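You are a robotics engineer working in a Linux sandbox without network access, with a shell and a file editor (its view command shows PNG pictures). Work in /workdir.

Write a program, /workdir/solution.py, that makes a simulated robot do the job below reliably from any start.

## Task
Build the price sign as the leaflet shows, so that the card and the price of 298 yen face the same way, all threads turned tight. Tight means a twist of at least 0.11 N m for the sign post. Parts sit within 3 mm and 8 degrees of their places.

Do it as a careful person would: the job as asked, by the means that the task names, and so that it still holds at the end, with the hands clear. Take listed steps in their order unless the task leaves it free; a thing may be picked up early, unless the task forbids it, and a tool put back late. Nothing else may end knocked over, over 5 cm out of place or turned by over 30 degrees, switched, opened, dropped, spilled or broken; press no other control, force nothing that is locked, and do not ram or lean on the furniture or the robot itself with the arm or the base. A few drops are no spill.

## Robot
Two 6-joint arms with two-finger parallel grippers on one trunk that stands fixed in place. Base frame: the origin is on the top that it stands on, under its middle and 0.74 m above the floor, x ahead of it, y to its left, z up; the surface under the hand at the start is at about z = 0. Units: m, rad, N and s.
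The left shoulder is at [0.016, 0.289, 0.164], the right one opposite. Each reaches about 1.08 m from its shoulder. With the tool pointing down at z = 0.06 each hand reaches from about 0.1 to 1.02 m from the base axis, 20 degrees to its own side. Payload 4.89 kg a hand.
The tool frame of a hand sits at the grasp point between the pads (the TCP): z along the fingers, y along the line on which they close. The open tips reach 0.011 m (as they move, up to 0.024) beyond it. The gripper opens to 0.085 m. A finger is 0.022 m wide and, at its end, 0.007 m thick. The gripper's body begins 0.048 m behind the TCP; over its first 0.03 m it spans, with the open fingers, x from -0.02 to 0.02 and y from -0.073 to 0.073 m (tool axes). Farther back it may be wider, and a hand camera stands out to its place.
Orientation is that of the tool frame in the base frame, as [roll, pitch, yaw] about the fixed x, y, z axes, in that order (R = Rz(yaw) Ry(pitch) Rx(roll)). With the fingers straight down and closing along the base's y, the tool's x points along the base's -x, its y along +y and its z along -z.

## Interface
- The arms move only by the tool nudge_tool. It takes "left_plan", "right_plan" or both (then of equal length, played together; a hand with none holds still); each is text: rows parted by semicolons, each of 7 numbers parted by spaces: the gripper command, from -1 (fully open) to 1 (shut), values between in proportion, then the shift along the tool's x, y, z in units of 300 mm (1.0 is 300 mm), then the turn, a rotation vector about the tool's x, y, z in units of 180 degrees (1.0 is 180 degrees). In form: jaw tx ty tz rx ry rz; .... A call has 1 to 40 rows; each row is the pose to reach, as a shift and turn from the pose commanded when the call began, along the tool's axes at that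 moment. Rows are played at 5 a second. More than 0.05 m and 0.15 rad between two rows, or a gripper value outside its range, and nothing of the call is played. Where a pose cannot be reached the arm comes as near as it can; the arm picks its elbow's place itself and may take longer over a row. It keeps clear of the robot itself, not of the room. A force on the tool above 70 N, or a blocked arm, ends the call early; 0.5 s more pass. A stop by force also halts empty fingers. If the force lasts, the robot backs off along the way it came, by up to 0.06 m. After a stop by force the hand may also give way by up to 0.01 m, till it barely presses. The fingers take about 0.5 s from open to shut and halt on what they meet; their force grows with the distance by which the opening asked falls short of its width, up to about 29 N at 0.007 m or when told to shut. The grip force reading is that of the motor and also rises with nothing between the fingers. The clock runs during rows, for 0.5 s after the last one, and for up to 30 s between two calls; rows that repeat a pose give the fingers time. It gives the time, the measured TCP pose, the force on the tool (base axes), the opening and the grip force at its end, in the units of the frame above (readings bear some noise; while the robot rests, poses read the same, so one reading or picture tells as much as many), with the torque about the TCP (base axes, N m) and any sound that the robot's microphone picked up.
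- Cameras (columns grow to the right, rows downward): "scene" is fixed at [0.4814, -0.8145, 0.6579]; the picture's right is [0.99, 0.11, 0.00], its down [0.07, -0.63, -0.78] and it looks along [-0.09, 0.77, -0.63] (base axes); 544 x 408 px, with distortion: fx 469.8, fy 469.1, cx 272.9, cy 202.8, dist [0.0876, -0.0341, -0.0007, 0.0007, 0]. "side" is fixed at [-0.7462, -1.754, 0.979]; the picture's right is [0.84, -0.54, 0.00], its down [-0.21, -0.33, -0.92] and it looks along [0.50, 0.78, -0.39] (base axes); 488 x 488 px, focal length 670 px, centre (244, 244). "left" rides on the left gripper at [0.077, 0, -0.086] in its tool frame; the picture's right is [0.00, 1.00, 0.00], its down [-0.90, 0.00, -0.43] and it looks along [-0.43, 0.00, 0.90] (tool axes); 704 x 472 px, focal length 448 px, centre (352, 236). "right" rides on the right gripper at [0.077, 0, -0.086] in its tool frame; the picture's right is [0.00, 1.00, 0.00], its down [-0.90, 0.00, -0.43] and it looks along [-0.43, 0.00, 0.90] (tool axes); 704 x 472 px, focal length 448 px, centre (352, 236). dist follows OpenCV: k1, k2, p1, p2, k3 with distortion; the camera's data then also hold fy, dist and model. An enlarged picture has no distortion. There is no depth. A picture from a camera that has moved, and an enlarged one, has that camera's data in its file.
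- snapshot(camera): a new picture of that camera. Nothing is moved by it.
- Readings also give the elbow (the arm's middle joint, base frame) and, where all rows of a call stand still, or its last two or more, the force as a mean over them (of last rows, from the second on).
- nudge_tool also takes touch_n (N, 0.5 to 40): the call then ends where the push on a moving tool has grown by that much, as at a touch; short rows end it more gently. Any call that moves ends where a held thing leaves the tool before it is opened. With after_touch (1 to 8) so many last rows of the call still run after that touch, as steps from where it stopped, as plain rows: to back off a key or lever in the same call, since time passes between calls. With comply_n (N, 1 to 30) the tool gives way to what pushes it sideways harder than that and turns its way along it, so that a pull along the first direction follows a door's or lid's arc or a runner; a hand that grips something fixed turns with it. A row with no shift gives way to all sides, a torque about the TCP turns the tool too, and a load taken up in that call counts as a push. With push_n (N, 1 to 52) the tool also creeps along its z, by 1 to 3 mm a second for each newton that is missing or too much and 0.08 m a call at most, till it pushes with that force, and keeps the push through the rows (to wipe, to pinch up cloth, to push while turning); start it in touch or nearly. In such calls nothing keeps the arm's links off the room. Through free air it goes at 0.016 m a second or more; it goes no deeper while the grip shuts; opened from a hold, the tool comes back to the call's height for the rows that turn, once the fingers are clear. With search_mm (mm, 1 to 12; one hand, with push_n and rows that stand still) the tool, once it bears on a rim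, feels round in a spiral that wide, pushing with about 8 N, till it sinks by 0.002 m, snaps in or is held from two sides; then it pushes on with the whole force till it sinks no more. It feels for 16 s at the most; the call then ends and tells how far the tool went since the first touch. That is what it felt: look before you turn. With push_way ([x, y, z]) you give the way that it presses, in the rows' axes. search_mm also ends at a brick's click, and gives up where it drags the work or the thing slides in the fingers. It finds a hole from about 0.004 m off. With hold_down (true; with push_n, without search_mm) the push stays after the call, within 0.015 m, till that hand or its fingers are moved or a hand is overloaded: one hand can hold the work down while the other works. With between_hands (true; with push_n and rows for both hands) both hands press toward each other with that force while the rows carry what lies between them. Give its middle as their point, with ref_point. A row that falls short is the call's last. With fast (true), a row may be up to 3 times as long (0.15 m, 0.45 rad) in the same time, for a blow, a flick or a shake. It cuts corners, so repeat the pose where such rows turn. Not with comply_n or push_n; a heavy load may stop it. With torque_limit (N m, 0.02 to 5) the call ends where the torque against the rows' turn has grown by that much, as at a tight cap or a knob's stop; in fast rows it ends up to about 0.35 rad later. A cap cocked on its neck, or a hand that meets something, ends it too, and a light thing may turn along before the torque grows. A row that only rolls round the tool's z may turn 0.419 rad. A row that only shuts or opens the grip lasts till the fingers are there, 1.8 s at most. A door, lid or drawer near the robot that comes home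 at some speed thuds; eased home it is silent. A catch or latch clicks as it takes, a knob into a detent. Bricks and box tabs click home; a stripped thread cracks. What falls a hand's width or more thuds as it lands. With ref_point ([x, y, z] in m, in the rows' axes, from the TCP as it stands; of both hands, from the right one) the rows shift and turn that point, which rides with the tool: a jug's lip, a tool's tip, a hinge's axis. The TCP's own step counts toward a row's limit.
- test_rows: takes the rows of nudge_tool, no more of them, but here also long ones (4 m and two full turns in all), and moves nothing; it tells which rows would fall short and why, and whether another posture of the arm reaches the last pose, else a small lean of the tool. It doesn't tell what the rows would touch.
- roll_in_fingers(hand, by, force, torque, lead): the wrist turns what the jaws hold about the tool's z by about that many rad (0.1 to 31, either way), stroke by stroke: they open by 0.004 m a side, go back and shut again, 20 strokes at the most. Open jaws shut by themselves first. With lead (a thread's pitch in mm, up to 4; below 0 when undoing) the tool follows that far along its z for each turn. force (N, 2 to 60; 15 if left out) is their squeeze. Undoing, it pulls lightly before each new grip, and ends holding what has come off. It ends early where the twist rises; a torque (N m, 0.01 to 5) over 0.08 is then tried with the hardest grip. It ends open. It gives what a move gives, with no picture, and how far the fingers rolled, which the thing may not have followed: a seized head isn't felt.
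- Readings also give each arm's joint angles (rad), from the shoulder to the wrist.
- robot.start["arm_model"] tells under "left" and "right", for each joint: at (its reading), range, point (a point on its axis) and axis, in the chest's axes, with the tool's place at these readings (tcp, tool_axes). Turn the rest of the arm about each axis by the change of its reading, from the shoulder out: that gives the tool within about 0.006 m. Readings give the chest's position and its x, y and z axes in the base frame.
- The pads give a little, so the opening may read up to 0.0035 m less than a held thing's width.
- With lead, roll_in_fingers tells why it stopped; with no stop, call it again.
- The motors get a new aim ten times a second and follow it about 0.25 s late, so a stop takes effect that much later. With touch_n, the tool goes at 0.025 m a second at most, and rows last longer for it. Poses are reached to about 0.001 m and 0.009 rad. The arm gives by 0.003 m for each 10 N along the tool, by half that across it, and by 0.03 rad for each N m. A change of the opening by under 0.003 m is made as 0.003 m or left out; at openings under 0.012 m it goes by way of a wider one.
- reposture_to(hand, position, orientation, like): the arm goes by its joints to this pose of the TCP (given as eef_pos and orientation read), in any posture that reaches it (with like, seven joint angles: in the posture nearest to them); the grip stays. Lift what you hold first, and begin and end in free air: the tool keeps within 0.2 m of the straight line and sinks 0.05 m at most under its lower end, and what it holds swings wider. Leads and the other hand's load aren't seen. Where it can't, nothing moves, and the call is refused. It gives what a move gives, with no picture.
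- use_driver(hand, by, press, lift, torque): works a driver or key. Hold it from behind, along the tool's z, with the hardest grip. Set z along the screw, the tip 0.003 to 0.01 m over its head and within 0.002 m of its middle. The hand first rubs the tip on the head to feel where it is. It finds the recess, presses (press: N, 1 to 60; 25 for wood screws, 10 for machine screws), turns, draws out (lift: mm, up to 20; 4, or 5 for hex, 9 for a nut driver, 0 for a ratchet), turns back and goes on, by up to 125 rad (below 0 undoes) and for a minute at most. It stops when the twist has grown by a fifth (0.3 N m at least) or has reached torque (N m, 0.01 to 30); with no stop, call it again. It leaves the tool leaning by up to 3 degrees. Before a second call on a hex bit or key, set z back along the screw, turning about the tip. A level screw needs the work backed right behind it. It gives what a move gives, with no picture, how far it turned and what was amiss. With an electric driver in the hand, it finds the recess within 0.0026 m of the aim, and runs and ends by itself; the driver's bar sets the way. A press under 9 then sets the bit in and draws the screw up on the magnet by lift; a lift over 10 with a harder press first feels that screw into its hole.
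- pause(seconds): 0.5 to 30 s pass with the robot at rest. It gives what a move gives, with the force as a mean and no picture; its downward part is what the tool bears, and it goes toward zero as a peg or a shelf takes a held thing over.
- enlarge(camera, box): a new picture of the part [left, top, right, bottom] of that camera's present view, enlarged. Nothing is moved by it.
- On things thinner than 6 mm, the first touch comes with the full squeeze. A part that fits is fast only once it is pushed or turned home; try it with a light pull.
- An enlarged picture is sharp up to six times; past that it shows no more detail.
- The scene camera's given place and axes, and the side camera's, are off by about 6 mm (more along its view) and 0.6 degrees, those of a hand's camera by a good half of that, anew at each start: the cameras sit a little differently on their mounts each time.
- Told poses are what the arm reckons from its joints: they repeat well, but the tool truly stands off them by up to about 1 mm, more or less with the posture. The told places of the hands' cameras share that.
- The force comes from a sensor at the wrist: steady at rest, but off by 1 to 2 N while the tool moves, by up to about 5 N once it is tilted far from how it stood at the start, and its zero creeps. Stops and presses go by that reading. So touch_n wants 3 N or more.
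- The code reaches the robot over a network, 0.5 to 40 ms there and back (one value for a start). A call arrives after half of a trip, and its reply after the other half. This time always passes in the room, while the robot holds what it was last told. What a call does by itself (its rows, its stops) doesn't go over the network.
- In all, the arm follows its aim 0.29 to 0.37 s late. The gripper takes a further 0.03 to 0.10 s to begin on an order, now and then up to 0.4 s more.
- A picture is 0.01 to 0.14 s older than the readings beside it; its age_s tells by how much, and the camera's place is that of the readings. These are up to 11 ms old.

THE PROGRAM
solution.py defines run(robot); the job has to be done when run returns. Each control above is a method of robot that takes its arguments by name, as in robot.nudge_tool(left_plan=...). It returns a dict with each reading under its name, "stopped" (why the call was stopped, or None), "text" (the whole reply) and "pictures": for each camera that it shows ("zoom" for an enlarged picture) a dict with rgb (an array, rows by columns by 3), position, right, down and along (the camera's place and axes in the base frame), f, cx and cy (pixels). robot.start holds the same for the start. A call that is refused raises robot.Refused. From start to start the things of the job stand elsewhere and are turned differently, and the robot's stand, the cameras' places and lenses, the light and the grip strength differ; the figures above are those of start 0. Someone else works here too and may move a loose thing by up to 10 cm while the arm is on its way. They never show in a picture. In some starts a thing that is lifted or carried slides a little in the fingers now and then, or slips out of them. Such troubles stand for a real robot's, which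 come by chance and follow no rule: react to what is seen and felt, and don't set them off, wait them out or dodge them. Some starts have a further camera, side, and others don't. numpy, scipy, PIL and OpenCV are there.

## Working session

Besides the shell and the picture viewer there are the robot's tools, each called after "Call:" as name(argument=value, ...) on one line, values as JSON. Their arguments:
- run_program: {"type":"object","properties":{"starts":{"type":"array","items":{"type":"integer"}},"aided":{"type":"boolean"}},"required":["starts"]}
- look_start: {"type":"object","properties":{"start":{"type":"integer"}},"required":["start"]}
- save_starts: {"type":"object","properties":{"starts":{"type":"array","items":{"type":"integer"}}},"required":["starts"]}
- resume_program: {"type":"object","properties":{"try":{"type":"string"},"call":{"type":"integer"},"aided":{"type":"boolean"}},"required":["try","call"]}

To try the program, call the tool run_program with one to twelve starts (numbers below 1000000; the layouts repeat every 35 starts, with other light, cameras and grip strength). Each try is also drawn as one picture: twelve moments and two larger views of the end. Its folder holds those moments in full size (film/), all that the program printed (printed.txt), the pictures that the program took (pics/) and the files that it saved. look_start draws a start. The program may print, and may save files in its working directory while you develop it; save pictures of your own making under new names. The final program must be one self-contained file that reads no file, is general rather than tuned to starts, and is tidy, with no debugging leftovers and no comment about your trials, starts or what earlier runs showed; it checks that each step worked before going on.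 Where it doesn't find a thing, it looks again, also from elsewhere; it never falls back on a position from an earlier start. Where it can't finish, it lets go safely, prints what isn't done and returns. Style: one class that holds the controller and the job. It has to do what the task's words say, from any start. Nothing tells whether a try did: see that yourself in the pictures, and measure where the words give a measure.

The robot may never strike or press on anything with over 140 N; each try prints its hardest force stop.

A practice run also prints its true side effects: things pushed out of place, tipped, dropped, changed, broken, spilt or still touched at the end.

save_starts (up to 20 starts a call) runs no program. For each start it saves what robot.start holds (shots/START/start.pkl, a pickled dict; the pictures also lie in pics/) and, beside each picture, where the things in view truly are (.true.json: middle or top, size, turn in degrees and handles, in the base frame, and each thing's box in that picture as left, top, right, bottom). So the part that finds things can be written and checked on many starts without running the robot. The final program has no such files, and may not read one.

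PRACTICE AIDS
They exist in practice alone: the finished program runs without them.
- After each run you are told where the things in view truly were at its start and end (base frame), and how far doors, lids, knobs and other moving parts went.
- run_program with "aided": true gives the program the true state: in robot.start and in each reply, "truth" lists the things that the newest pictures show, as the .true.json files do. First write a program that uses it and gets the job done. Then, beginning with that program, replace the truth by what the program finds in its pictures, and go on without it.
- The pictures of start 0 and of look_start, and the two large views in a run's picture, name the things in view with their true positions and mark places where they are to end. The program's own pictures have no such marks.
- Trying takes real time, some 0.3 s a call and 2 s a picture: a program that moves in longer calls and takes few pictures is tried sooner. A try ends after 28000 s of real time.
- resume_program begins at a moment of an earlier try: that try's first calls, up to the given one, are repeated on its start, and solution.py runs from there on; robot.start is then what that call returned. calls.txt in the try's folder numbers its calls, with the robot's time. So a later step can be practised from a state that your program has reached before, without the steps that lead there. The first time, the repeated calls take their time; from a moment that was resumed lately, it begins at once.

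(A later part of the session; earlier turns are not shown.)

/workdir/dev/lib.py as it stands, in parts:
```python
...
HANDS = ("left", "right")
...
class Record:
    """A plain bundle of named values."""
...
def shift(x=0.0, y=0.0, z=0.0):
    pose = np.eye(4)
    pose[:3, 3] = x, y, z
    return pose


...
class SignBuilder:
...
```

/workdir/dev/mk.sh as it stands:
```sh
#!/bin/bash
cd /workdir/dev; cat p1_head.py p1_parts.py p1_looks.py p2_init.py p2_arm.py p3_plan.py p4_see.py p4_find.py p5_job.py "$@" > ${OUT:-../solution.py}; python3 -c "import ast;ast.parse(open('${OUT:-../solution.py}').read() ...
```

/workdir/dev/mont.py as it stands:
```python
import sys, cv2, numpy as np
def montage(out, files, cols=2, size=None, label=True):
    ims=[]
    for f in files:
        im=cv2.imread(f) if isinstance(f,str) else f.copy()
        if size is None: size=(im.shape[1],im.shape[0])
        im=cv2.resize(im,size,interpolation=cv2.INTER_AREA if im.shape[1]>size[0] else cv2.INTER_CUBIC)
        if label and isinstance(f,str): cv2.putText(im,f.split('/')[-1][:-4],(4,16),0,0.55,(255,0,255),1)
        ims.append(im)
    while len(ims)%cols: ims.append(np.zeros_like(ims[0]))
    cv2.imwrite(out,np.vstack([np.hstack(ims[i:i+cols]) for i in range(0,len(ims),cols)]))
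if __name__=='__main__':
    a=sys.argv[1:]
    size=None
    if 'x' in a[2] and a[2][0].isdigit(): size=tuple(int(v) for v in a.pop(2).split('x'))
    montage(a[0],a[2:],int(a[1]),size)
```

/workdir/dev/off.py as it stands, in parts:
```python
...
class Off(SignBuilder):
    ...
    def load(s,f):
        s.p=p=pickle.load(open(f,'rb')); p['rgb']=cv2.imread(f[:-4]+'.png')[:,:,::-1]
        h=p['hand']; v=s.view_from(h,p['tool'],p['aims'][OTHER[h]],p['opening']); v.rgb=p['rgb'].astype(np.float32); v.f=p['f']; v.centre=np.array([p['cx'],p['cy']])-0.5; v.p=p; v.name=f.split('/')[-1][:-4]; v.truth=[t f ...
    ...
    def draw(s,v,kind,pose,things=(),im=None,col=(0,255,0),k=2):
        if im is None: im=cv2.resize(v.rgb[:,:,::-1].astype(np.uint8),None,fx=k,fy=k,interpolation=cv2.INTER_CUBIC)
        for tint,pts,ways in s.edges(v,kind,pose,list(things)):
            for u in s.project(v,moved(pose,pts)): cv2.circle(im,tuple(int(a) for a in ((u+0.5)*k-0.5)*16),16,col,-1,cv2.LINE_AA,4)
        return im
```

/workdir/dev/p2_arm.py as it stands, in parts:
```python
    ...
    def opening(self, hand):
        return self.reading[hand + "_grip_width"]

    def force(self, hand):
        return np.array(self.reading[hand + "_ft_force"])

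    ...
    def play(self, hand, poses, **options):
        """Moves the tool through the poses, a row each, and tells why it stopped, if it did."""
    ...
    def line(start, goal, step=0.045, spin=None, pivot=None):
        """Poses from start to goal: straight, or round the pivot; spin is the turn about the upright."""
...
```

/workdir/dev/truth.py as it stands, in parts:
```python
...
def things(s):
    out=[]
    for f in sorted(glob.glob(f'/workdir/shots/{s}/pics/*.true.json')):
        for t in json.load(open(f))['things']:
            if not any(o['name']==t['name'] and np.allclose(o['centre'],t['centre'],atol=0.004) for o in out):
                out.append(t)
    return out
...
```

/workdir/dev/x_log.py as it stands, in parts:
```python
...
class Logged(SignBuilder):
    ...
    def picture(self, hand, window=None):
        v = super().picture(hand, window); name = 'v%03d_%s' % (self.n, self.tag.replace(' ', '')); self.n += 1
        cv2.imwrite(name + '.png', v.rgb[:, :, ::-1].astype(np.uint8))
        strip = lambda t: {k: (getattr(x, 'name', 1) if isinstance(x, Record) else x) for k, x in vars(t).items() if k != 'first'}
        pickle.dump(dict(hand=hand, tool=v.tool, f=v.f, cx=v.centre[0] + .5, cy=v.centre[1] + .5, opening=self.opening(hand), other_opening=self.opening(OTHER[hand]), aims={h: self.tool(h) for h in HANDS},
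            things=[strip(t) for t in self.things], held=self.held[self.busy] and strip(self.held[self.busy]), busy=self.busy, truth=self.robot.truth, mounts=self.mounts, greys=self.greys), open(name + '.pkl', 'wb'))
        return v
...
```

Call:
run_program(starts=[0,2], aided=true)

```text
start 0: the program ran to its end; ended at 1673 s after 577 calls; force stops 0; side effects: none; picture: runs/018_start0/film.png
truly, at the start (base frame, m): spacer tube middle [0.399, -0.116, 0.026], turned -67.0 degrees; red end cap middle [0.259, -0.307, 0.013], turned 79.0 degrees; spacer tube middle [0.276, -0.398, 0.026], turned -49.0 degrees; red end cap middle [0.441, -0.404, 0.013], turned 87.0 degrees; black price rail middle [0.102, 0.205, 0.011], turned -38.0 degrees; red card rail middle [0.159, -0.022, 0.011], turned -102.0 degrees; yen tile middle [0.288, 0.361, 0.034], turned -102.0 degrees; eight tile middle [0.267, 0.263, 0.034], turned -102.0 degrees; two tile middle [0.257, 0.214, 0.034], turned -102.0 degrees; nine tile middle [0.246, 0.165, 0.034], turned -102.0 degrees; croquette card middle [0.494, 0.186, 0.051], turned -94.0 degrees; orange offer flag middle [0.199, -0.269, 0.033], turned -168.0 degrees; sign post middle [0.376, -0.266, 0.088], turned 77.0 degrees; sign post middle [0.357, -0.343, 0.088], turned 77.0 degrees; price sign leaflet middle [0.603, -0.205, 0.133], turned -94.0 degrees; card rack middle [0.495, 0.186, 0.01], turned -94.0 degrees
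truly, at the end (base frame, m): spacer tube middle [0.399, -0.116, 0.026], turned -67.0 degrees; red end cap middle [0.259, -0.307, 0.013], turned 79.0 degrees; spacer tube middle [0.276, -0.398, 0.026], turned -49.0 degrees; red end cap middle [0.441, -0.404, 0.013], turned 87.0 degrees; black price rail middle [0.31, -0.041, 0.061], turned -90.0 degrees; red card rail middle [0.159, -0.022, 0.011], turned -102.0 degrees; yen tile middle [0.339, 0.354, 0.034], turned -101.0 degrees; eight tile middle [0.321, 0.255, 0.034], turned -101.0 degrees; two tile middle [0.268, 0.21, 0.013], turned -100.0 degrees; nine tile middle [0.31, 0.023, 0.084], turned -90.0 degrees; croquette card middle [0.494, 0.186, 0.051], turned -94.0 degrees; orange offer flag middle [0.199, -0.269, 0.033], turned -168.0 degrees; sign post middle [0.31, 0.065, 0.086], turned 107.0 degrees; sign post middle [0.31, -0.145, 0.086], turned 108.0 degrees; tile rack middle [0.321, 0.255, 0.01], turned -100.0 degrees; five tile middle [0.33, 0.304, 0.034], turned -101.0 degrees
the right arm did not get there (stopped in row 10 (right hand): the held thing left the tool; the commanded pose is now the measured one); looking again
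the tile 9 is never where it was seen; looking again
the tile 9 is never where it was seen; looking again
the tile 9 is never where it was seen; looking again
the tile 9 is never where it was seen; looking again
the tile 9 is never where it was seen; looking again
the tile 9 is never where it was seen; looking again
the tile 9 is never where it was seen; looking again

start 2: the program ran to its end; ended at 1314 s after 589 calls; force stops 0; side effects: none; picture: runs/018_start2/film.png
truly, at the start (base frame, m): spacer tube middle [0.254, 0.071, 0.026], turned -137.0 degrees; red end cap middle [0.149, -0.272, 0.013], turned 55.0 degrees; spacer tube middle [0.254, -0.061, 0.026], turned -138.0 degrees; red end cap middle [0.478, -0.349, 0.013], turned 105.0 degrees; black price rail middle [0.157, 0.187, 0.011], turned 86.0 degrees; red card rail middle [0.139, -0.096, 0.011], turned -120.0 degrees; yen tile middle [0.319, 0.503, 0.034], turned -84.0 degrees; eight tile middle [0.329, 0.404, 0.034], turned -84.0 degrees; two tile middle [0.333, 0.354, 0.034], turned -84.0 degrees; nine tile middle [0.338, 0.304, 0.034], turned -84.0 degrees; croquette card middle [0.468, 0.393, 0.051], turned -53.0 degrees; orange offer flag middle [0.278, -0.109, 0.033], turned -180.0 degrees; sign post middle [0.471, -0.046, 0.088], turned 86.0 degrees; sign post middle [0.465, -0.126, 0.088], turned 86.0 degrees; price sign leaflet middle [0.639, -0.072, 0.133], turned -84.0 degrees; card rack middle [0.469, 0.394, 0.01], turned -53.0 degrees
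truly, at the end (base frame, m): spacer tube middle [0.36, 0.216, 0.098], turned -166.0 degrees; red end cap middle [0.36, 0.216, 0.159], turned -5.0 degrees; spacer tube middle [0.36, 0.006, 0.098], turned -138.0 degrees; red end cap middle [0.36, 0.005, 0.159], turned 75.0 degrees; black price rail middle [0.36, 0.111, 0.061], turned 90.0 degrees; red card rail middle [0.36, 0.111, 0.135], turned -90.0 degrees; yen tile middle [0.36, 0.047, 0.084], turned -90.0 degrees; eight tile middle [0.36, 0.09, 0.084], turned -90.0 degrees; two tile middle [0.36, 0.176, 0.084], turned -90.0 degrees; nine tile middle [0.36, 0.133, 0.084], turned -90.0 degrees; croquette card middle [0.36, 0.111, 0.175], turned -90.0 degrees; orange offer flag middle [0.36, 0.11, 0.241], turned 90.0 degrees; sign post middle [0.36, 0.216, 0.086], turned 116.0 degrees; sign post middle [0.36, 0.006, 0.086], turned 96.0 degrees; tasting cup middle [0.344, -0.68, 0.025], turned 90.0 degrees; clay teapot middle [0.193, -0.807, 0.032], turned 0.0 degrees
the black rail does not go into its place; looking again
the right arm finds no way there; looking again
```

```bash
cd /workdir/runs; cut -c1-170 018_start2/log.txt | grep -v "  look ok" | awk 'NR>12' | head -150
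```

```text
227 c96 v23 grasp post left tilt 0 gap 0.093 direct
246 c107 v27   load same 0.90->1.00 [0.3 -0.3 -1.1] pitch 0.3 set [0.0 -0.3 -0.0] -0.0 true-est [-0.7 0.7 0.2] tilt 0
246 c107 v27   confirm foot ok 0.98/107 w0.88 doubt [0.1 0.1] [0.0 -0.4] true-est [0.0 -0.1 0.5] tilt 0
248 c109 v28   load same 0.90->1.00 [0.2 -0.2 -1.0] pitch 0.3 set [0.0 0.0 -0.0] -0.0 true-est [-0.6 0.5 -0.1] tilt 0
248 c109 v28   confirm foot ok 0.85/86 w0.96 doubt [0.1 0.1] [-0.1 0.2] true-est [0.1 -0.3 0.5] tilt 0
250 c110 v28   aligned [0.0 0.4]
252 c111 v28   lowered 5 left 4.1 F [0.1 0.1 0.7] stop grip 23.6
333 c113 v28   rundown [-5.8] the twist at the wrist rose to the torque asked for
336 c116 v29   SEAT post 1.00/51 [-0.9 -0.1 -0.1] true-est [-0.2 -0.2 0.5] tilt 0
364 c136 v29   tight left 0.09 0.16 0.18 0.20
364 c136 v29 grasp black rail right tilt 0 gap 0.025 direct
395 c150 v33   load CHANGED 0.87->0.76 [0.3 0.5 1.1] pitch -1.7 set [5.0 -0.1 -3.0] -19.8 true-est [3.2 0.0 1.5] tilt 19
395 c150 v33   confirm foot ok 1.00/135 w1.00 doubt [0.1 0.1] [-0.4 -0.2] true-est [0.5 -0.1 0.5] tilt 0
407 c153 v34   side 0.77 0.86 set [3.1 0.1 0.7] 1.0 true-est [-0.6 0.4 0.4] tilt 1
410 c154 v34   aligned [0.4 -0.2]
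415 c155 v34   lowered 5 left 27.1 F [-0.4  0.2 -0.2] stop grip 23.9
417 c156 v34   lowered 10 left 26.7 F [-1.   0.8  2.2] stop grip 24.0
430 c160 v35   load same 0.90->0.90 [0.4 -0.0 0.3] pitch -0.1 set [-0.0 0.0 0.0] -0.0 true-est [-0.0 0.2 0.8] tilt 0
430 c160 v35   confirm foot ok 0.97/104 w1.00 doubt [0.2 0.1] [-0.8 0.6] true-est [1.3 -0.8 0.5] tilt 0
441 c163 v36   side 0.68 0.89 set [-1.0 -0.0 -0.2] 0.1 true-est [0.8 -0.3 0.8] tilt 0
446 c165 v36   aligned [0.2 0.4]
451 c166 v36   lowered 5 left 26.8 F [-1.   1.2  2.1] stop grip 24.1
452 c167 v36   lowered 10 left 26.8 F [-1.1 -1.9  2.4] stop grip 23.8
466 c172 v37   load same 0.90->0.91 [-0.1 -0.0 -0.1] pitch -0.0 set [-0.0 -0.0 -0.0] 0.0 true-est [0.9 -0.1 0.8] tilt 0
466 c172 v37   confirm foot ok 0.97/105 w1.00 doubt [0.2 0.1] [0.4 -0.3] true-est [0.9 -0.5 0.5] tilt 0
472 c176 v37   aligned [-0.2 0.3]
474 c177 v37   lowered 5 left 106.3 F [-2.3  0.5 -0.7] stop grip 23.8
479 c178 v37   lowered 10 left 27.1 F [-5.4 -2.1  0.6] stop grip 24.0
485 c181 v38   load same 0.90->0.91 [-0.2 -0.0 -0.0] pitch -0.1 set [-0.0 -0.0 -0.0] 0.0 true-est [0.5 -0.1 0.5] tilt 0
485 c181 v38   confirm foot ok 0.97/105 w1.00 doubt [0.2 0.1] [-0.5 0.5] true-est [1.4 -1.0 0.5] tilt 0
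492 c186 v38   aligned [-0.3 0.8]
497 c187 v38   lowered 5 left 27.2 F [-0.8  0.6  0.6] stop grip 23.9
498 c188 v38   lowered 10 left 26.7 F [-0.5  0.3  0.5] stop grip 23.3
504 c191 v39   load same 0.90->0.91 [-0.2 -0.0 0.0] pitch -0.1 set [-0.0 0.0 -0.0] 0.0 true-est [0.5 -0.6 1.3] tilt 0
504 c191 v39   confirm foot ok 0.97/105 w1.00 doubt [0.2 0.1] [-0.0 -0.6] true-est [1.4 -0.4 0.5] tilt 0
508 c193 v39   aligned [0.1 -0.2]
513 c194 v39   lowered 5 left 26.5 F [-0.3  1.   1. ] stop grip 23.7
514 c195 v39   lowered 10 left 26.5 F [-0.4  0.6  1.8] stop grip 23.6
520 c198 v40   load same 0.90->0.90 [-0.1 -0.0 -0.1] pitch -0.1 set [-0.0 -0.0 -0.0] 0.0 true-est [0.7 -0.1 0.8] tilt 0
520 c198 v40   confirm foot ok 1.00/105 w1.00 doubt [0.2 0.1] [0.1 0.1] true-est [1.3 -0.4 0.5] tilt 0
525 c201 v40   aligned [-0.4 0.1]
527 c202 v40   lowered 5 left 106.1 F [-0.9 -2.9 -1. ] stop grip 23.7
532 c203 v40   lowered 10 left 27.3 F [-2.1 -2.4  0.9] stop grip 23.9
535 c204 v40 TROUBLE NoneType: None
536 c206 v41   load same 0.90->0.84 [-0.9 -0.1 -0.7] pitch 0.1 set [-0.0 -0.0 -0.0] 0.0 true-est [1.2 -0.4 0.8] tilt 0
543 c209 v42   load same 0.90->0.89 [-0.1 -0.0 -0.0] pitch -0.1 set [-0.0 0.1 -0.0] 0.0 true-est [0.7 -0.1 1.0] tilt 0
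547 c211 v42   lowered 4 left -0.7 F [0.  1.  0.9] stop grip 24.2
550 c213 v42 SEEK black rail
560 c216 v43   confirm foot NO 0.00/0 w0.00 doubt [2.0 2.0] [0.0 0.0] 
560 c216 v43   search foot 1 []
560 c216 v43   search black rail 1 [('0.46/0.87', [0.359, -0.28])]
560 c216 v43   search black rail 1 [('0.51/0.70', [0.361, -0.28])]
560 c216 v43 SOUGHT black rail [ 0.36 -0.28  0.  ] -> [ 0.359 -0.28   0.   ] up 1.00 on None true-est [-0.0 0.6 0.0] tilt 0
560 c216 v43 grasp black rail right tilt 0 gap 0.025 direct
584 c226 v47   load same 0.91->0.90 [-0.2 0.0 -0.2] pitch 0.1 set [0.0 0.0 0.0] 0.0 true-est [0.2 -0.5 -0.1] tilt 0
584 c226 v47   confirm foot ok 1.00/136 w1.00 doubt [0.1 0.1] [0.9 0.2] true-est [0.4 -0.6 0.5] tilt 0
588 c228 v47   aligned [0.1 -0.4]
595 c229 v47   lowered 5 left 0.1 F [-0.1  0.7  0.8] stop grip 22.9
598 c232 v48   SEAT black rail 0.91/157 [-1.2 0.1 0.0] true-est [-0.6 -0.6 0.0] tilt 0
598 c232 v48 grasp tile 2 left tilt 0 gap 0.008 direct
624 c244 v52   load CHANGED 1.00->1.00 [-2.0 0.3 -1.3] pitch 0.9 set [0.4 0.4 8.2] 11.6 true-est [-3.6 -0.5 -8.8] tilt 0
624 c244 v52   confirm foot ok 0.83/151 w1.00 doubt [0.1 0.1] [0.2 -0.3] true-est [0.2 -0.3 0.5] tilt 0
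624 c244 v52   sight 0.83/81 [-0.9 0.2]
626 c246 v53   load CHANGED 1.00->1.00 [-2.0 0.2 -1.3] pitch 0.9 set [-0.4 0.7 -9.6] -10.7 true-est [1.7 -0.9 1.1] tilt 12
626 c246 v53   confirm foot ok 0.77/118 w1.00 doubt [0.1 0.0] [-1.1 -0.2] true-est [1.3 -0.1 0.5] tilt 0
626 c246 v53   sight 0.71/72 [-0.0 -0.0]
633 c248 v54   side 0.85 0.95 set [0.6 -1.1 1.7] -0.7 true-est [1.4 0.2 -0.6] tilt 12
637 c250 v54   aligned [-0.0 0.4]
638 c251 v54   lowered 5 left 15.8 F [0.3 0.5 0. ] stop grip 21.5
639 c252 v54   lowered 10 left 15.2 F [0.6 0.5 0.1] stop grip 21.1
639 c253 v55   load CHANGED 1.00->0.66 [9.4 0.1 6.1] pitch -4.1 set [4.2 0.1 9.2] -3.4 true-est [-2.2 0.1 -9.3] tilt 0
653 c257 v56   load same 1.00->1.00 [-0.1 0.1 -0.2] pitch -0.0 set [-4.7 -0.5 -9.0] 3.4 true-est [1.4 0.1 -0.2] tilt 3
653 c257 v56   confirm foot ok 0.86/153 w1.00 doubt [0.1 0.1] [1.1 0.3] true-est [0.2 -0.3 0.5] tilt 0
653 c257 v56   sight 0.84/83 [-0.6 0.1]
654 c259 v57   load same 1.00->1.00 [0.1 0.0 0.2] pitch 0.0 set [0.0 -0.0 0.0] 0.0 true-est [1.6 0.5 0.1] tilt 0
654 c259 v57   confirm foot ok 0.84/127 w1.00 doubt [0.1 0.1] [0.1 -0.2] true-est [0.1 -0.1 0.5] tilt 0
654 c259 v57   sight 0.77/66 [-0.8 0.2]
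663 c261 v58   side 0.84 0.84 set [2.6 0.4 1.5] -0.3 true-est [-0.8 0.0 -1.5] tilt 0
666 c263 v58   aligned [0.2 0.2]
669 c264 v58   lowered 5 left 2.2 F [0.4 0.1 1. ] stop grip 21.7
672 c267 v59   SEAT tile 2 1.00/41 [-0.6 -0.4 0.5] true-est [-1.1 -1.2 0.0] tilt 3
672 c267 v59 grasp tile 9 left tilt 0 gap 0.008 direct
702 c279 v63   load CHANGED 0.91->0.93 [4.4 0.2 -3.1] pitch -1.6 set [1.8 -0.0 8.4] -13.6 true-est [2.6 0.0 -8.9] tilt 0
702 c279 v63   confirm foot ok 0.67/162 w1.00 doubt [0.1 0.1] [-0.3 0.2] true-est [0.5 -0.2 0.5] tilt 0
702 c279 v63   sight 0.51/46 [0.1 0.6]
704 c281 v64   load CHANGED 0.91->0.83 [-6.7 0.1 4.2] pitch 2.8 set [0.0 -0.2 -2.3] 2.5 true-est [1.4 -0.3 -6.7] tilt 14
704 c281 v64   confirm foot ok 0.66/127 w1.00 doubt [0.1 0.1] [-0.3 0.2] true-est [0.7 -0.4 0.5] tilt 0
704 c281 v64   sight 0.62/39 [0.2 1.2]
714 c284 v65   side 0.72 0.86 set [-3.5 0.3 -3.9] 11.1 true-est [-0.2 -0.3 -1.4] tilt 14
716 c285 v65   aligned [0.2 -0.2]
718 c286 v65   lowered 5 left 16.1 F [0.3 0.2 0.9] stop grip 21.7
719 c287 v65   lowered 10 left 15.9 F [0.2 0.5 0.9] stop grip 21.8
719 c288 v66   load CHANGED 0.98->0.88 [-3.1 0.2 1.7] pitch 1.5 set [3.8 -1.1 -2.5] -1.6 true-est [-2.5 0.7 0.7] tilt 0
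733 c293 v67   load same 0.98->0.97 [0.2 -0.0 -0.7] pitch 0.3 set [-3.7 1.5 2.6] 1.6 true-est [-0.1 -0.6 -1.6] tilt 2
733 c293 v67   confirm foot ok 0.75/151 w1.00 doubt [0.1 0.1] [0.4 -0.4] true-est [0.4 -0.0 0.5] tilt 0
733 c293 v67   sight 0.45/30 [-0.2 0.8]
735 c295 v68   load same 0.98->0.98 [0.1 0.1 -0.1] pitch -0.0 set [0.0 0.1 0.0] 0.0 true-est [-0.0 -0.4 -1.6] tilt 0
735 c295 v68   confirm foot ok 0.68/147 w1.00 doubt [0.1 0.1] [0.0 0.1] true-est [0.4 -0.1 0.5] tilt 0
735 c295 v68   sight 0.71/38 [-0.1 1.5]
744 c298 v69   side 0.75 0.90 set [0.9 -0.5 0.3] 0.1 true-est [-1.2 0.1 -1.7] tilt 0
747 c299 v69   aligned [-0.1 -0.2]
748 c300 v69   lowered 5 left 16.5 F [0.4 0.3 0.9] stop grip 21.1
749 c301 v69   lowered 10 left 15.8 F [ 0.3  0.5 -0.1] stop grip 21.3
749 c302 v70   load CHANGED 0.98->0.85 [-2.3 -0.1 1.2] pitch 1.2 set [1.9 -0.0 -1.1] -1.0 true-est [-2.0 -0.2 -0.7] tilt 0
763 c307 v71   load same 0.98->0.94 [0.1 0.0 -0.6] pitch 0.3 set [-1.9 0.5 1.1] 1.0 true-est [-0.7 -0.7 -2.2] tilt 1
763 c307 v71   confirm foot ok 0.79/157 w1.00 doubt [0.1 0.1] [-0.1 0.1] true-est [0.4 -0.2 0.5] tilt 0
763 c307 v71   sight 0.29/38 [-0.0 0.0]
765 c309 v72   load CHANGED 0.98->0.92 [1.8 0.0 -1.1] pitch -0.8 set [-1.8 -0.6 9.1] -12.0 true-est [4.1 -0.3 -11.7] tilt 0
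765 c309 v72   confirm foot ok 0.58/149 w1.00 doubt [0.1 0.1] [-0.6 0.2] true-est [1.0 -0.4 0.5] tilt 0
765 c309 v72   sight 0.32/37 [0.0 0.0]
775 c312 v73   side 0.75 0.90 set [-1.4 0.2 -9.4] 12.4 true-est [-0.1 -0.2 -1.7] tilt 0
780 c315 v73   aligned [0.4 -0.2]
781 c316 v73   lowered 5 left 15.9 F [-0.2  0.5  0.9] stop grip 21.4
782 c317 v73   lowered 10 left 15.8 F [0.2 0.5 0.8] stop grip 21.7
782 c318 v74   load CHANGED 0.94->0.94 [-2.4 0.1 1.4] pitch 1.2 set [-2.8 -0.9 1.5] 1.5 true-est [2.7 0.7 -3.3] tilt 1
796 c323 v75   load CHANGED 0.94->0.95 [-1.6 -0.1 0.4] pitch 1.1 set [1.3 0.1 -1.2] -0.4 true-est [1.5 1.1 -2.1] tilt 2
796 c323 v75   confirm foot ok 0.55/158 w1.00 doubt [0.1 0.1] [-0.3 -0.3] true-est [1.3 -0.0 0.5] tilt 0
796 c323 v75   sight 0.38/62 [-0.0 -0.0]
798 c325 v76   load CHANGED 0.94->0.98 [-1.7 -0.1 0.8] pitch 0.9 set [-0.1 0.0 0.5] -0.2 true-est [1.8 0.8 -2.3] tilt 2
798 c325 v76   confirm foot ok 0.52/143 w1.00 doubt [0.1 0.1] [0.2 0.4] true-est [1.1 -0.4 0.5] tilt 0
798 c325 v76   sight 0.47/42 [-1.3 1.6]
808 c328 v77   side 0.76 0.95 set [1.7 0.8 -1.4] -1.5 true-est [0.9 0.1 -1.0] tilt 2
811 c330 v77   aligned [-0.3 0.3]
813 c331 v77   lowered 5 left 15.1 F [0.5 0.2 0.8] stop grip 21.5
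814 c332 v77   lowered 10 left 15.0 F [0.1 0.5 1.2] stop grip 21.8
814 c333 v78   load CHANGED 1.00->0.90 [-2.2 -0.0 1.5] pitch 0.9 set [2.4 0.1 -0.9] -1.5 true-est [-1.2 -0.5 -0.1] tilt 0
828 c338 v79   load same 1.00->0.97 [0.0 0.1 -0.3] pitch 0.1 set [-2.4 0.4 1.0] 1.5 true-est [0.5 -0.4 -0.5] tilt 1
828 c338 v79   confirm foot ok 0.76/162 w1.00 doubt [0.1 0.1] [0.9 -0.4] true-est [0.2 -0.0 0.5] tilt 0
828 c338 v79   sight 0.45/41 [-0.2 0.7]
830 c340 v80   load same 1.00->0.97 [-0.1 0.1 0.4] pitch -0.2 set [0.0 0.0 0.0] 0.0 true-est [0.7 -0.3 -1.0] tilt 0
830 c340 v80   confirm foot ok 0.72/139 w1.00 doubt [0.1 0.1] [-1.0 -0.0] true-est [1.2 -0.0 0.5] tilt 0
830 c340 v80   sight 0.54/38 [-1.3 0.6]
837 c343 v81   side 0.82 0.95 set [-0.8 -0.5 -0.4] 0.1 true-est [1.5 0.2 -0.7] tilt 0
840 c345 v81   aligned [-0.3 0.1]
842 c346 v81   lowered 5 left 14.9 F [0.2 0.8 0.8] stop grip 21.4
843 c347 v81   lowered 10 left 14.7 F [-0.1  0.8  0.9] stop grip 21.6
843 c348 v82   load CHANGED 0.98->0.85 [-2.3 -0.1 1.2] pitch 1.2 set [-9.0 -0.3 5.6] 4.2 true-est [9.0 -0.1 -5.5] tilt 0
854 c353 v83   load same 0.98->0.94 [0.6 0.0 -1.0] pitch 0.1 set [9.4 0.8 -4.9] -4.2 true-est [1.3 -0.9 -0.9] tilt 5
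854 c353 v83   confirm foot ok 0.62/174 w1.00 doubt [0.1 0.0] [-0.2 0.1] true-est [1.5 -0.1 0.5] tilt 0
854 c353 v83   sight 0.72/51 [-0.7 0.5]
856 c355 v84   load same 0.98->0.97 [-0.1 -0.0 0.0] pitch 0.0 set [0.0 -0.0 -0.0] 0.0 true-est [1.0 -0.5 -0.1] tilt 0
856 c355 v84   confirm foot ok 0.62/135 w1.00 doubt [0.1 0.1] [0.1 -0.0] true-est [1.4 -0.1 0.5] tilt 0
856 c355 v84   sight 0.42/32 [-1.3 -0.2]
864 c358 v85   side 0.81 0.95 set [0.3 -0.5 0.2] -0.2 true-est [0.7 0.1 -0.3] tilt 0
866 c359 v85   aligned [0.3 0.2]
867 c360 v85   lowered 5 left 15.1 F [0.6 0.  0.4] stop grip 21.7
870 c361 v85   lowered 10 left 0.9 F [0.  0.5 0.3] stop grip 21.2
873 c364 v86   SEAT tile 9 0.98/45 [0.4 -0.0 0.7] true-est [0.7 0.1 0.0] tilt 0
873 c364 v86 grasp tile 8 left tilt 0 gap 0.008 direct
902 c376 v90   load CHANGED 0.90->0.77 [-5.0 0.4 -3.0] pitch 2.1 set [-5.1 0.5 -3.1] 2.1 true-est [3.9 -0.6 2.9] tilt 0
```

View /workdir/runs/018_start2/film.png

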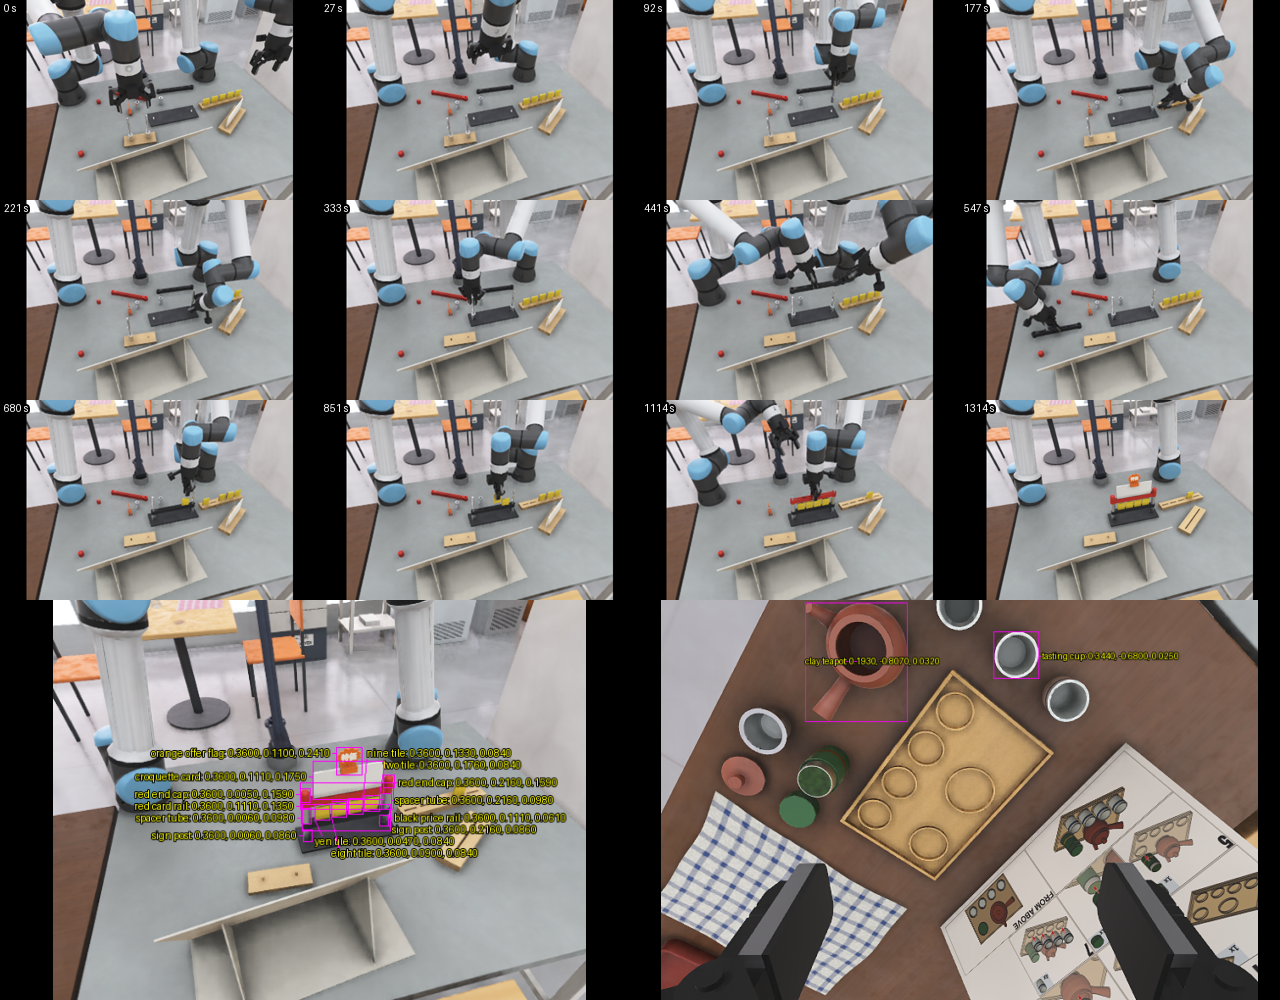

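```bash
cd /workdir/runs; cut -c1-130 018_start2/log.txt | grep -v "  look ok" | awk 'NR>161' | grep -v "aligned\|confirm foot ok" | sed 's/ F \[.*//' | cut -d' ' -f2- | head -75; echo; grep -v "aligned\|confirm foot ok" 018_start0/log.txt | cut -c1-140 | sed 's/ F \[.*//' | cut -d' ' -f2- | awk '/grasp black/{p=1} p' | head -40
```

```text
c376 v90   load CHANGED 0.90->0.77 [-5.0 0.4 -3.0] pitch 2.1 set [-5.1 0.5 -3.1] 2.1 true-est [3.9 -0.6 2.9] tilt 0
c376 v90   sight 0.78/68 [0.7 -0.3]
c378 v91   load CHANGED 0.90->1.00 [-4.0 0.4 -0.9] pitch 2.7 set [0.8 -0.1 2.1] 0.5 true-est [3.3 -0.3 1.0] tilt 2
c378 v91   sight 0.67/53 [0.6 -0.4]
c381 v92   side 0.86 1.00 set [4.4 -0.4 2.2] -1.8 true-est [-0.3 0.0 -1.4] tilt 2
c384 v92   lowered 5 left 1.7
c387 v93   SEAT tile 8 1.00/25 [-0.1 0.9 0.3] true-est [-0.2 0.3 0.0] tilt 0
c387 v93 grasp tile yen left tilt 0 gap 0.008 direct
c398 v97   load CHANGED 0.96->1.00 [-2.6 0.3 -0.9] pitch 1.5 set [-2.7 0.3 -1.0] 1.5 true-est [1.2 -0.1 1.4] tilt 0
c398 v97   sight 0.69/28 [0.1 -0.9]
c400 v98   load CHANGED 0.96->0.97 [5.0 -0.4 3.2] pitch -2.1 set [-2.2 -0.1 -1.8] 0.8 true-est [3.3 -0.1 3.2] tilt 2
c400 v98   sight 0.25/12 [0.0 0.0]
c402 v99   side 0.82 1.00 set [4.4 -0.2 4.2] -2.6 true-est [0.3 0.1 -1.2] tilt 2
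c404 v99   lowered 5 left 15.0
c405 v99   lowered 10 left 14.8
c406 v100   load same 1.00->1.00 [0.0 0.0 -0.0] pitch -0.0 set [-0.0 -0.3 0.0] 0.0 true-est [-0.0 -0.0 -0.8] tilt 0
c411 v101   load CHANGED 1.00->0.89 [-4.9 0.4 -1.7] pitch 2.8 set [-4.9 0.5 -1.5] 2.9 true-est [3.9 -0.4 0.6] tilt 0
c411 v101   sight 0.58/26 [0.1 -0.2]
c413 v102   load CHANGED 1.00->1.00 [2.7 -0.1 3.1] pitch -0.1 set [-9.1 -0.4 7.3] 18.0 true-est [5.7 -0.4 -3.4] tilt 3
c413 v102   sight 0.20/10 [0.0 -0.0]
c416 v103   side 0.79 0.99 set [14.5 0.2 -1.8] -18.7 true-est [0.1 -0.5 -0.3] tilt 3
c419 v103   lowered 5 left 1.3
c422 v104   SEAT tile yen 1.00/13 [0.6 0.2 -0.1] true-est [0.6 -1.2 0.0] tilt 1
c422 v104 grasp tube left tilt 12 gap 0.026 direct
c434 v108   load same 0.64->0.57 [-0.0 0.2 -0.1] pitch 0.0 set [0.0 0.1 0.0] -0.0 true-est [-0.4 -0.3 -0.0] tilt 0
c434 v108   sight 0.96/28 [0.0 0.0]
c436 v109   load same 0.64->0.61 [0.0 0.1 -0.2] pitch 0.1 set [0.0 -0.1 0.0] -0.0 true-est [-0.6 -0.0 -0.0] tilt 1
c436 v109   sight 0.57/10 [-0.1 0.0]
c440 v109   lowered 5 left 0.1
c443 v110   SEAT tube 0.95/42 [-0.1 0.2 0.8] true-est [-0.2 0.3 0.0] tilt 0
c443 v110 grasp tube left tilt 12 gap 0.013 direct
c453 v114   load same 0.71->0.61 [0.2 0.1 -0.5] pitch 0.0 set [0.0 0.0 0.0] 0.0 true-est [-0.7 -0.3 -0.4] tilt 0
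c453 v114   sight 1.00/28 [-0.1 -0.1]
c455 v115   load same 0.71->0.65 [0.2 0.1 -0.6] pitch 0.1 set [0.0 0.0 0.0] 0.0 true-est [-0.7 0.3 0.5] tilt 0
c455 v115   sight 0.00/11 [0.0 0.0]
c457 v115   lowered 5 left -0.0
c460 v116   SEAT tube 0.74/42 [0.1 0.3 0.4] true-est [-0.7 0.1 0.0] tilt 0
c460 v116 grasp red rail left tilt 0 gap 0.025 direct
c470 v120   load CHANGED 0.96->0.99 [-0.1 -0.0 -1.6] pitch 0.4 set [0.0 0.0 -1.2] -0.0 true-est [1.9 -0.4 0.7] tilt 0
c474 v121   side 0.80 0.87 set [1.7 -0.0 0.1] 0.0 true-est [-0.1 0.1 1.4] tilt 0
c477 v121   lowered 5 left -1.0
c480 v122   SEAT red rail 0.80/175 [0.3 -0.0 -0.3] true-est [0.5 0.2 0.0] tilt 0
c480 v122 grasp cap left tilt 0 gap 0.001 direct
c491 v125 TROUBLE NoneType: None
c493 v126   load same 0.97->0.97 [0.2 -0.0 -0.2] pitch -0.2 set [0.0 -0.0 0.0] 0.0 true-est [-0.3 -0.3 0.0] tilt 0
c495 v127   load same 0.97->1.00 [0.1 0.0 -0.0] pitch -0.6 set [0.0 0.0 0.0] 0.0 true-est [-0.8 -0.2 0.3] tilt 0
c497 v127   lowered 4 left -0.1
c499 v127 SEEK cap
c502 v128   search cap 1 [('0.87/0.94', [0.24, 0.04])]
c502 v128   search cap 1 [('0.81/0.81', [0.239, 0.038])]
c502 v128 SOUGHT cap [0.24 0.04 0.  ] -> [0.24 0.04 0.  ] up 1.00 on None true-est [-0.0 -0.3 0.0] tilt 0
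c502 v128 grasp cap left tilt 0 gap 0.025 direct
c512 v132   load same 0.97->1.00 [-0.6 0.1 0.6] pitch 0.1 set [0.0 0.0 0.0] 0.0 true-est [-0.3 0.1 0.5] tilt 0
c512 v132   sight 1.00/28 [0.0 -0.1]
c514 v133   load same 0.97->0.96 [-0.6 0.0 0.6] pitch 0.3 set [0.0 -0.0 0.0] 0.0 true-est [-0.9 -0.2 -0.6] tilt 0
c514 v133   sight 1.00/28 [0.0 -0.1]
c516 v133   lowered 5 left 0.5
c519 v134   SEAT cap 1.00/14 [-0.2 0.4 -0.2] true-est [0.4 0.0 0.0] tilt 0
c519 v134 grasp cap left tilt 0 gap 0.025 direct
c529 v138   load same 0.97->1.00 [0.5 -0.0 -0.6] pitch -0.3 set [0.0 0.0 0.0] 0.0 true-est [-0.2 0.2 0.4] tilt 0
c529 v138   sight 1.00/28 [0.1 0.0]
c531 v139   load same 0.97->1.00 [0.5 -0.0 -0.5] pitch -0.4 set [0.0 -0.0 0.0] 0.0 true-est [0.1 -0.1 0.1] tilt 0
c531 v139   sight 1.00/28 [0.1 0.0]
c533 v139   lowered 5 left 0.4
c536 v140   SEAT cap 1.00/28 [0.4 0.1 -0.1] true-est [0.3 -0.1 0.0] tilt 0
c536 v140 grasp card left tilt 0 gap 0.033 direct
c540 v142   look NOTSEEN 0.98/60 0.53/66 [-0.0 0.0] true-est [0.2 -1.7 -0.0] tilt 1
c541 v142 SEEK card
c543 v143   confirm card rack NO 0.64/173 w0.00 doubt [0.1 0.0] [0.5 -2.5] true-est [0.3 3.0 0.0] tilt 0
c543 v143   search card rack 1 [('0.39/0.83', [0.469, 0.394]), ('0.28/0.00', [0.444, 0.394])]
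c543 v143   confirm card rack NO 0.64/173 w0.00 doubt [0.1 0.0] [-0.3 -3.1] true-est [0.3 3.0 0.0] tilt 0
c543 v143   confirm card rack NO 0.02/163 w0.00 doubt [1.9 0.1] [-0.1 -0.1] true-est [15.3 19.9 0.0] tilt 0
c543 v143   search card 1 [('0.79/0.80', [0.47, 0.392])]
c543 v143   search card 1 [('0.76/0.79', [0.468, 0.39])]
c543 v143 SOUGHT card [0.469 0.394 0.006] -> [0.469 0.394 0.006] up 1.00 on card rack true-est [-0.1 -0.1 -0.3] tilt 1

c150 v29 grasp black rail right tilt 0 gap 0.025 direct
c153 v30   look ok 0.88/220 [0.4 0.2] true-est [0.4 0.7 0.0] tilt 0
c155 v31   look ok 0.91/179 [0.2 -0.1] true-est [0.2 0.7 0.0] tilt 0
c162 v33   load same 0.87->0.89 [-0.2 -0.0 -0.1] pitch 0.2 set [-0.0 0.1 0.0] -0.0 true-est [-0.1 0.3 -0.0] tilt 0
c165 v33   lowered 5 left 0.0
c168 v34   SEAT black rail 0.87/157 [-0.4 0.4 0.2] true-est [-0.7 0.6 0.0] tilt 0
c168 v34 grasp tile 2 right tilt 0 gap 0.008 direct
c171 v35   look ok 0.81/94 0.89/36 [0.1 -0.2] true-est [0.1 2.6 0.0] tilt 0
c173 v36   look ok 1.00/48 0.92/47 [-0.0 1.4] true-est [0.1 1.2 0.0] tilt 0
c179 v37   STOP stopped in row 10 (right hand): the held thing left the tool; the commanded pose is now the measured one
c179 v37 TROUBLE NoneType: None
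c182 v37 SEEK tile 2
c184 v38   confirm tile rack NO 0.00/183 w0.00 doubt [2.0 2.0] [0.0 -0.0] true-est [-3.2 56.5 0.0] tilt 0
c184 v38   search tile rack 1 [('0.51/0.40', [0.317, 0.227])]
c184 v38   confirm tile rack NO 0.52/238 w0.00 doubt [0.3 0.1] [-0.3 -0.7] true-est [-28.3 -0.2 -0.0] tilt 0
c184 v38   search tile 1 [('0.83/0.96', [0.304, 0.155]), ('0.66/0.78', [0.33, 0.306])]
c184 v38   search tile 1 [('0.81/0.74', [0.304, 0.159]), ('0.66/0.67', [0.329, 0.305])]
c184 v38 SOUGHT tile 2 [0.316 0.207 0.   ] -> [0.304 0.155 0.   ] up 1.00 on None true-est [-2.3 -0.4 6.0] tilt 0
c184 v38 grasp tile 2 right tilt 0 gap 0.016 direct
c186 v39   look ok 0.96/66 [0.6 0.1] true-est [-2.9 -0.4 6.0] tilt 0
c188 v40   look ok 0.97/66 [3.3 -1.7] true-est [-6.1 1.3 6.0] tilt 0
c194 v42   load CHANGED 0.92->0.87 [-7.3 -0.1 4.7] pitch 3.2 set [-7.9 -0.1 4.4] 3.4 true-est [0.2 1.3 2.1] tilt 0
c194 v42   sight 0.83/18 [-0.1 -0.6]
c196 v43   load CHANGED 0.92->1.00 [-4.2 -0.1 2.9] pitch 1.6 set [-6.1 -0.5 3.3] 2.5 true-est [5.3 0.8 -1.4] tilt 3
c196 v43   sight 0.00/6 [0.0 0.0]
c200 v44   side 0.76 0.98 set [8.2 0.7 -1.2] -5.8 true-est [-0.1 0.2 0.0] tilt 3
c204 v44   lowered 5 left 14.1
c205 v44   lowered 10 left 13.5
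c206 v45   load same 1.00->1.00 [0.0 -0.0 0.0] pitch -0.0 set [-0.0 -0.1 0.0] 0.0 true-est [-0.7 0.5 0.5] tilt 0
c211 v46   load CHANGED 1.00->1.00 [4.0 0.4 -2.3] pitch -1.7 set [4.1 0.5 -2.3] -1.8 true-est [-3.2 0.1 2.0] tilt 0
c211 v46   sight 0.77/25 [0.0 -0.6]
c213 v47   load CHANGED 1.00->1.00 [-2.8 -0.3 1.5] pitch 1.3 set [0.0 -0.0 0.1] -0.1 true-est [-3.0 0.4 2.3] tilt 2
c213 v47   sight 0.00/2 [0.0 0.0]
c215 v48   side 0.80 1.00 set [-4.0 -0.3 2.9] 1.8 true-est [0.1 0.7 -0.6] tilt 2
c217 v48   lowered 5 left 0.7
c220 v49   SEAT tile 2 1.00/28 [-0.3 -0.9 0.8] true-est [0.1 0.2 0.0] tilt 0
c220 v49 grasp tile 9 right tilt 0 gap 0.008 direct
c225 v50   look NOTSEEN 0.00/94 [0.0 -0.0] true-est [-48.1 14.0 -21.0] tilt 113
c225 v50 SEEK tile 9
c228 v51   confirm tile rack NO 0.01/201 w0.00 doubt [2.0 1.2] [-0.0 1.1] true-est [-2.7 55.4 0.0] tilt 0
```

```bash
cd /workdir/dev; OUT=lib.py ./mk.sh x_log.py; cat >> off.py <<'E'
class Run(Off):
    """State as the program had it at a saved picture."""
    def __init__(s,d): super().__init__(d if '/' in d else '/workdir/runs/'+d,cal=False)
    def at(s,n):
        v=s.load([f for f in s.files if '/v%03d_'%n in f][0]); p=v.p; s.mounts,s.greys=p['mounts'],p['greys']
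        s.things=[Record(**t) for t in p['things']]
        for t in s.things:
            t.holder=next((x for x in s.things if x.name==t.holder),None) if t.holder else None
        s.held=dict.fromkeys(HANDS); s.part=None
        if p['held']: s.part=s.held[p['busy']]=min([t for t in s.things if t.name==p['held']['name']],key=lambda t:np.abs(t.pose-p['held']['pose']).sum())
        s.sign=s.things[0] if s.things else None; return v
    def get(s,name): return [t for t in s.things if t.name==name][0]
    def show(s,v,things,k=1,box=None,poses={}):
        im=None
        for t in things: im=s.draw(v,t.kind,poses.get(t.name,t.pose),[x for x in s.things if x is not t],im,k=k)
        if im is None: im=cv2.resize(v.rgb[:,:,::-1].astype(np.uint8),None,fx=k,fy=k)
        cv2.putText(im,v.name,(4,16),0,0.55,(255,0,255),1); return im
E
rm -f m1.png; python3 - <<'E'
from off import *
o=Run('018_start0'); ims=[]
for n in (36,37,38,53): v=o.at(n); ims.append(o.show(v,[o.get('tile rack')] if n<38 else []))
o=Run('018_start2')
v=o.at(142); ims.append(o.show(v,[o.get('card')]))
v=o.at(143); ims.append(o.show(v,[o.get('card rack')]))
montage('m1.png',ims,2)
E
```

```text
(no output)
```

View /workdir/dev/m1.png

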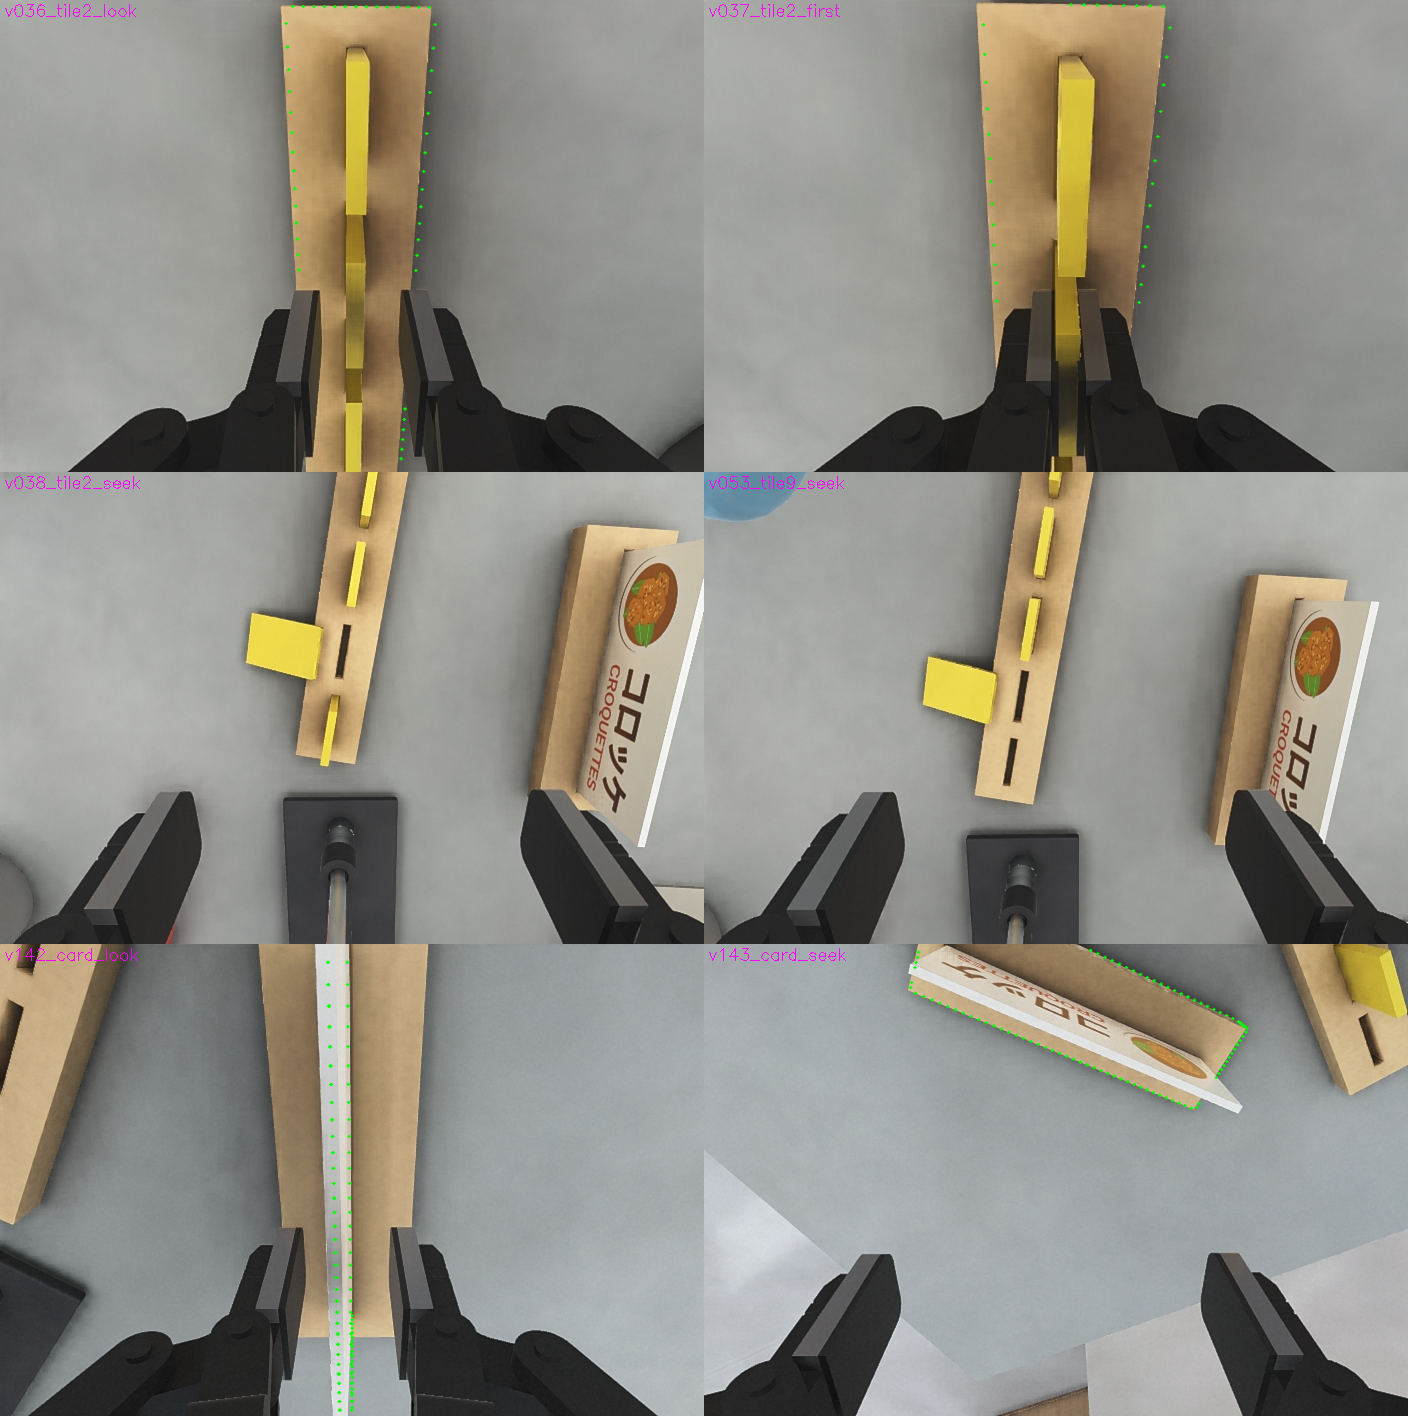

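```bash
cd /workdir; sed -n 172,182p runs/018_start0/calls.txt; cd dev; cat > x_exp.py <<'E'


def run(robot):
    b = SignBuilder(robot); h = 'right'; b.jaw[h] = 1.0
    def shot(n):
        r = robot.snapshot(camera='scene'); cv2.imwrite('s%d.png' % n, r['pictures']['scene']['rgb'][:, :, ::-1])
        print(n, [(t['name'], t['centre'], t['yaw'], t['tilt']) for t in r['truth'] if t['name'] in ('tile rack', 'two tile')], b.force(h), b.opening(h))
    shot(0)
    for n in range(1, 6):
        b.play(h, b.line(b.aim[h], shift(z=0.03) @ b.aim[h], 0.012 if n == 1 else 0.035)); print(b.reading['text'][:60].replace('\n', ' '), [l for l in b.reading['text'].split('\n') if 'ound' in l or 'hud' in l]); shot(n)
E
./mk.sh x_exp.py
```

```text
172 460.1 s nudge_tool
173 460.1 s snapshot
174 462.9 s nudge_tool
175 464.2 s nudge_tool
176 464.2 s snapshot
177 466.1 s nudge_tool
178 468.6 s nudge_tool
179 471.8 s nudge_tool
180 473.1 s nudge_tool
181 474.8 s nudge_tool
182 476.6 s nudge_tool
```

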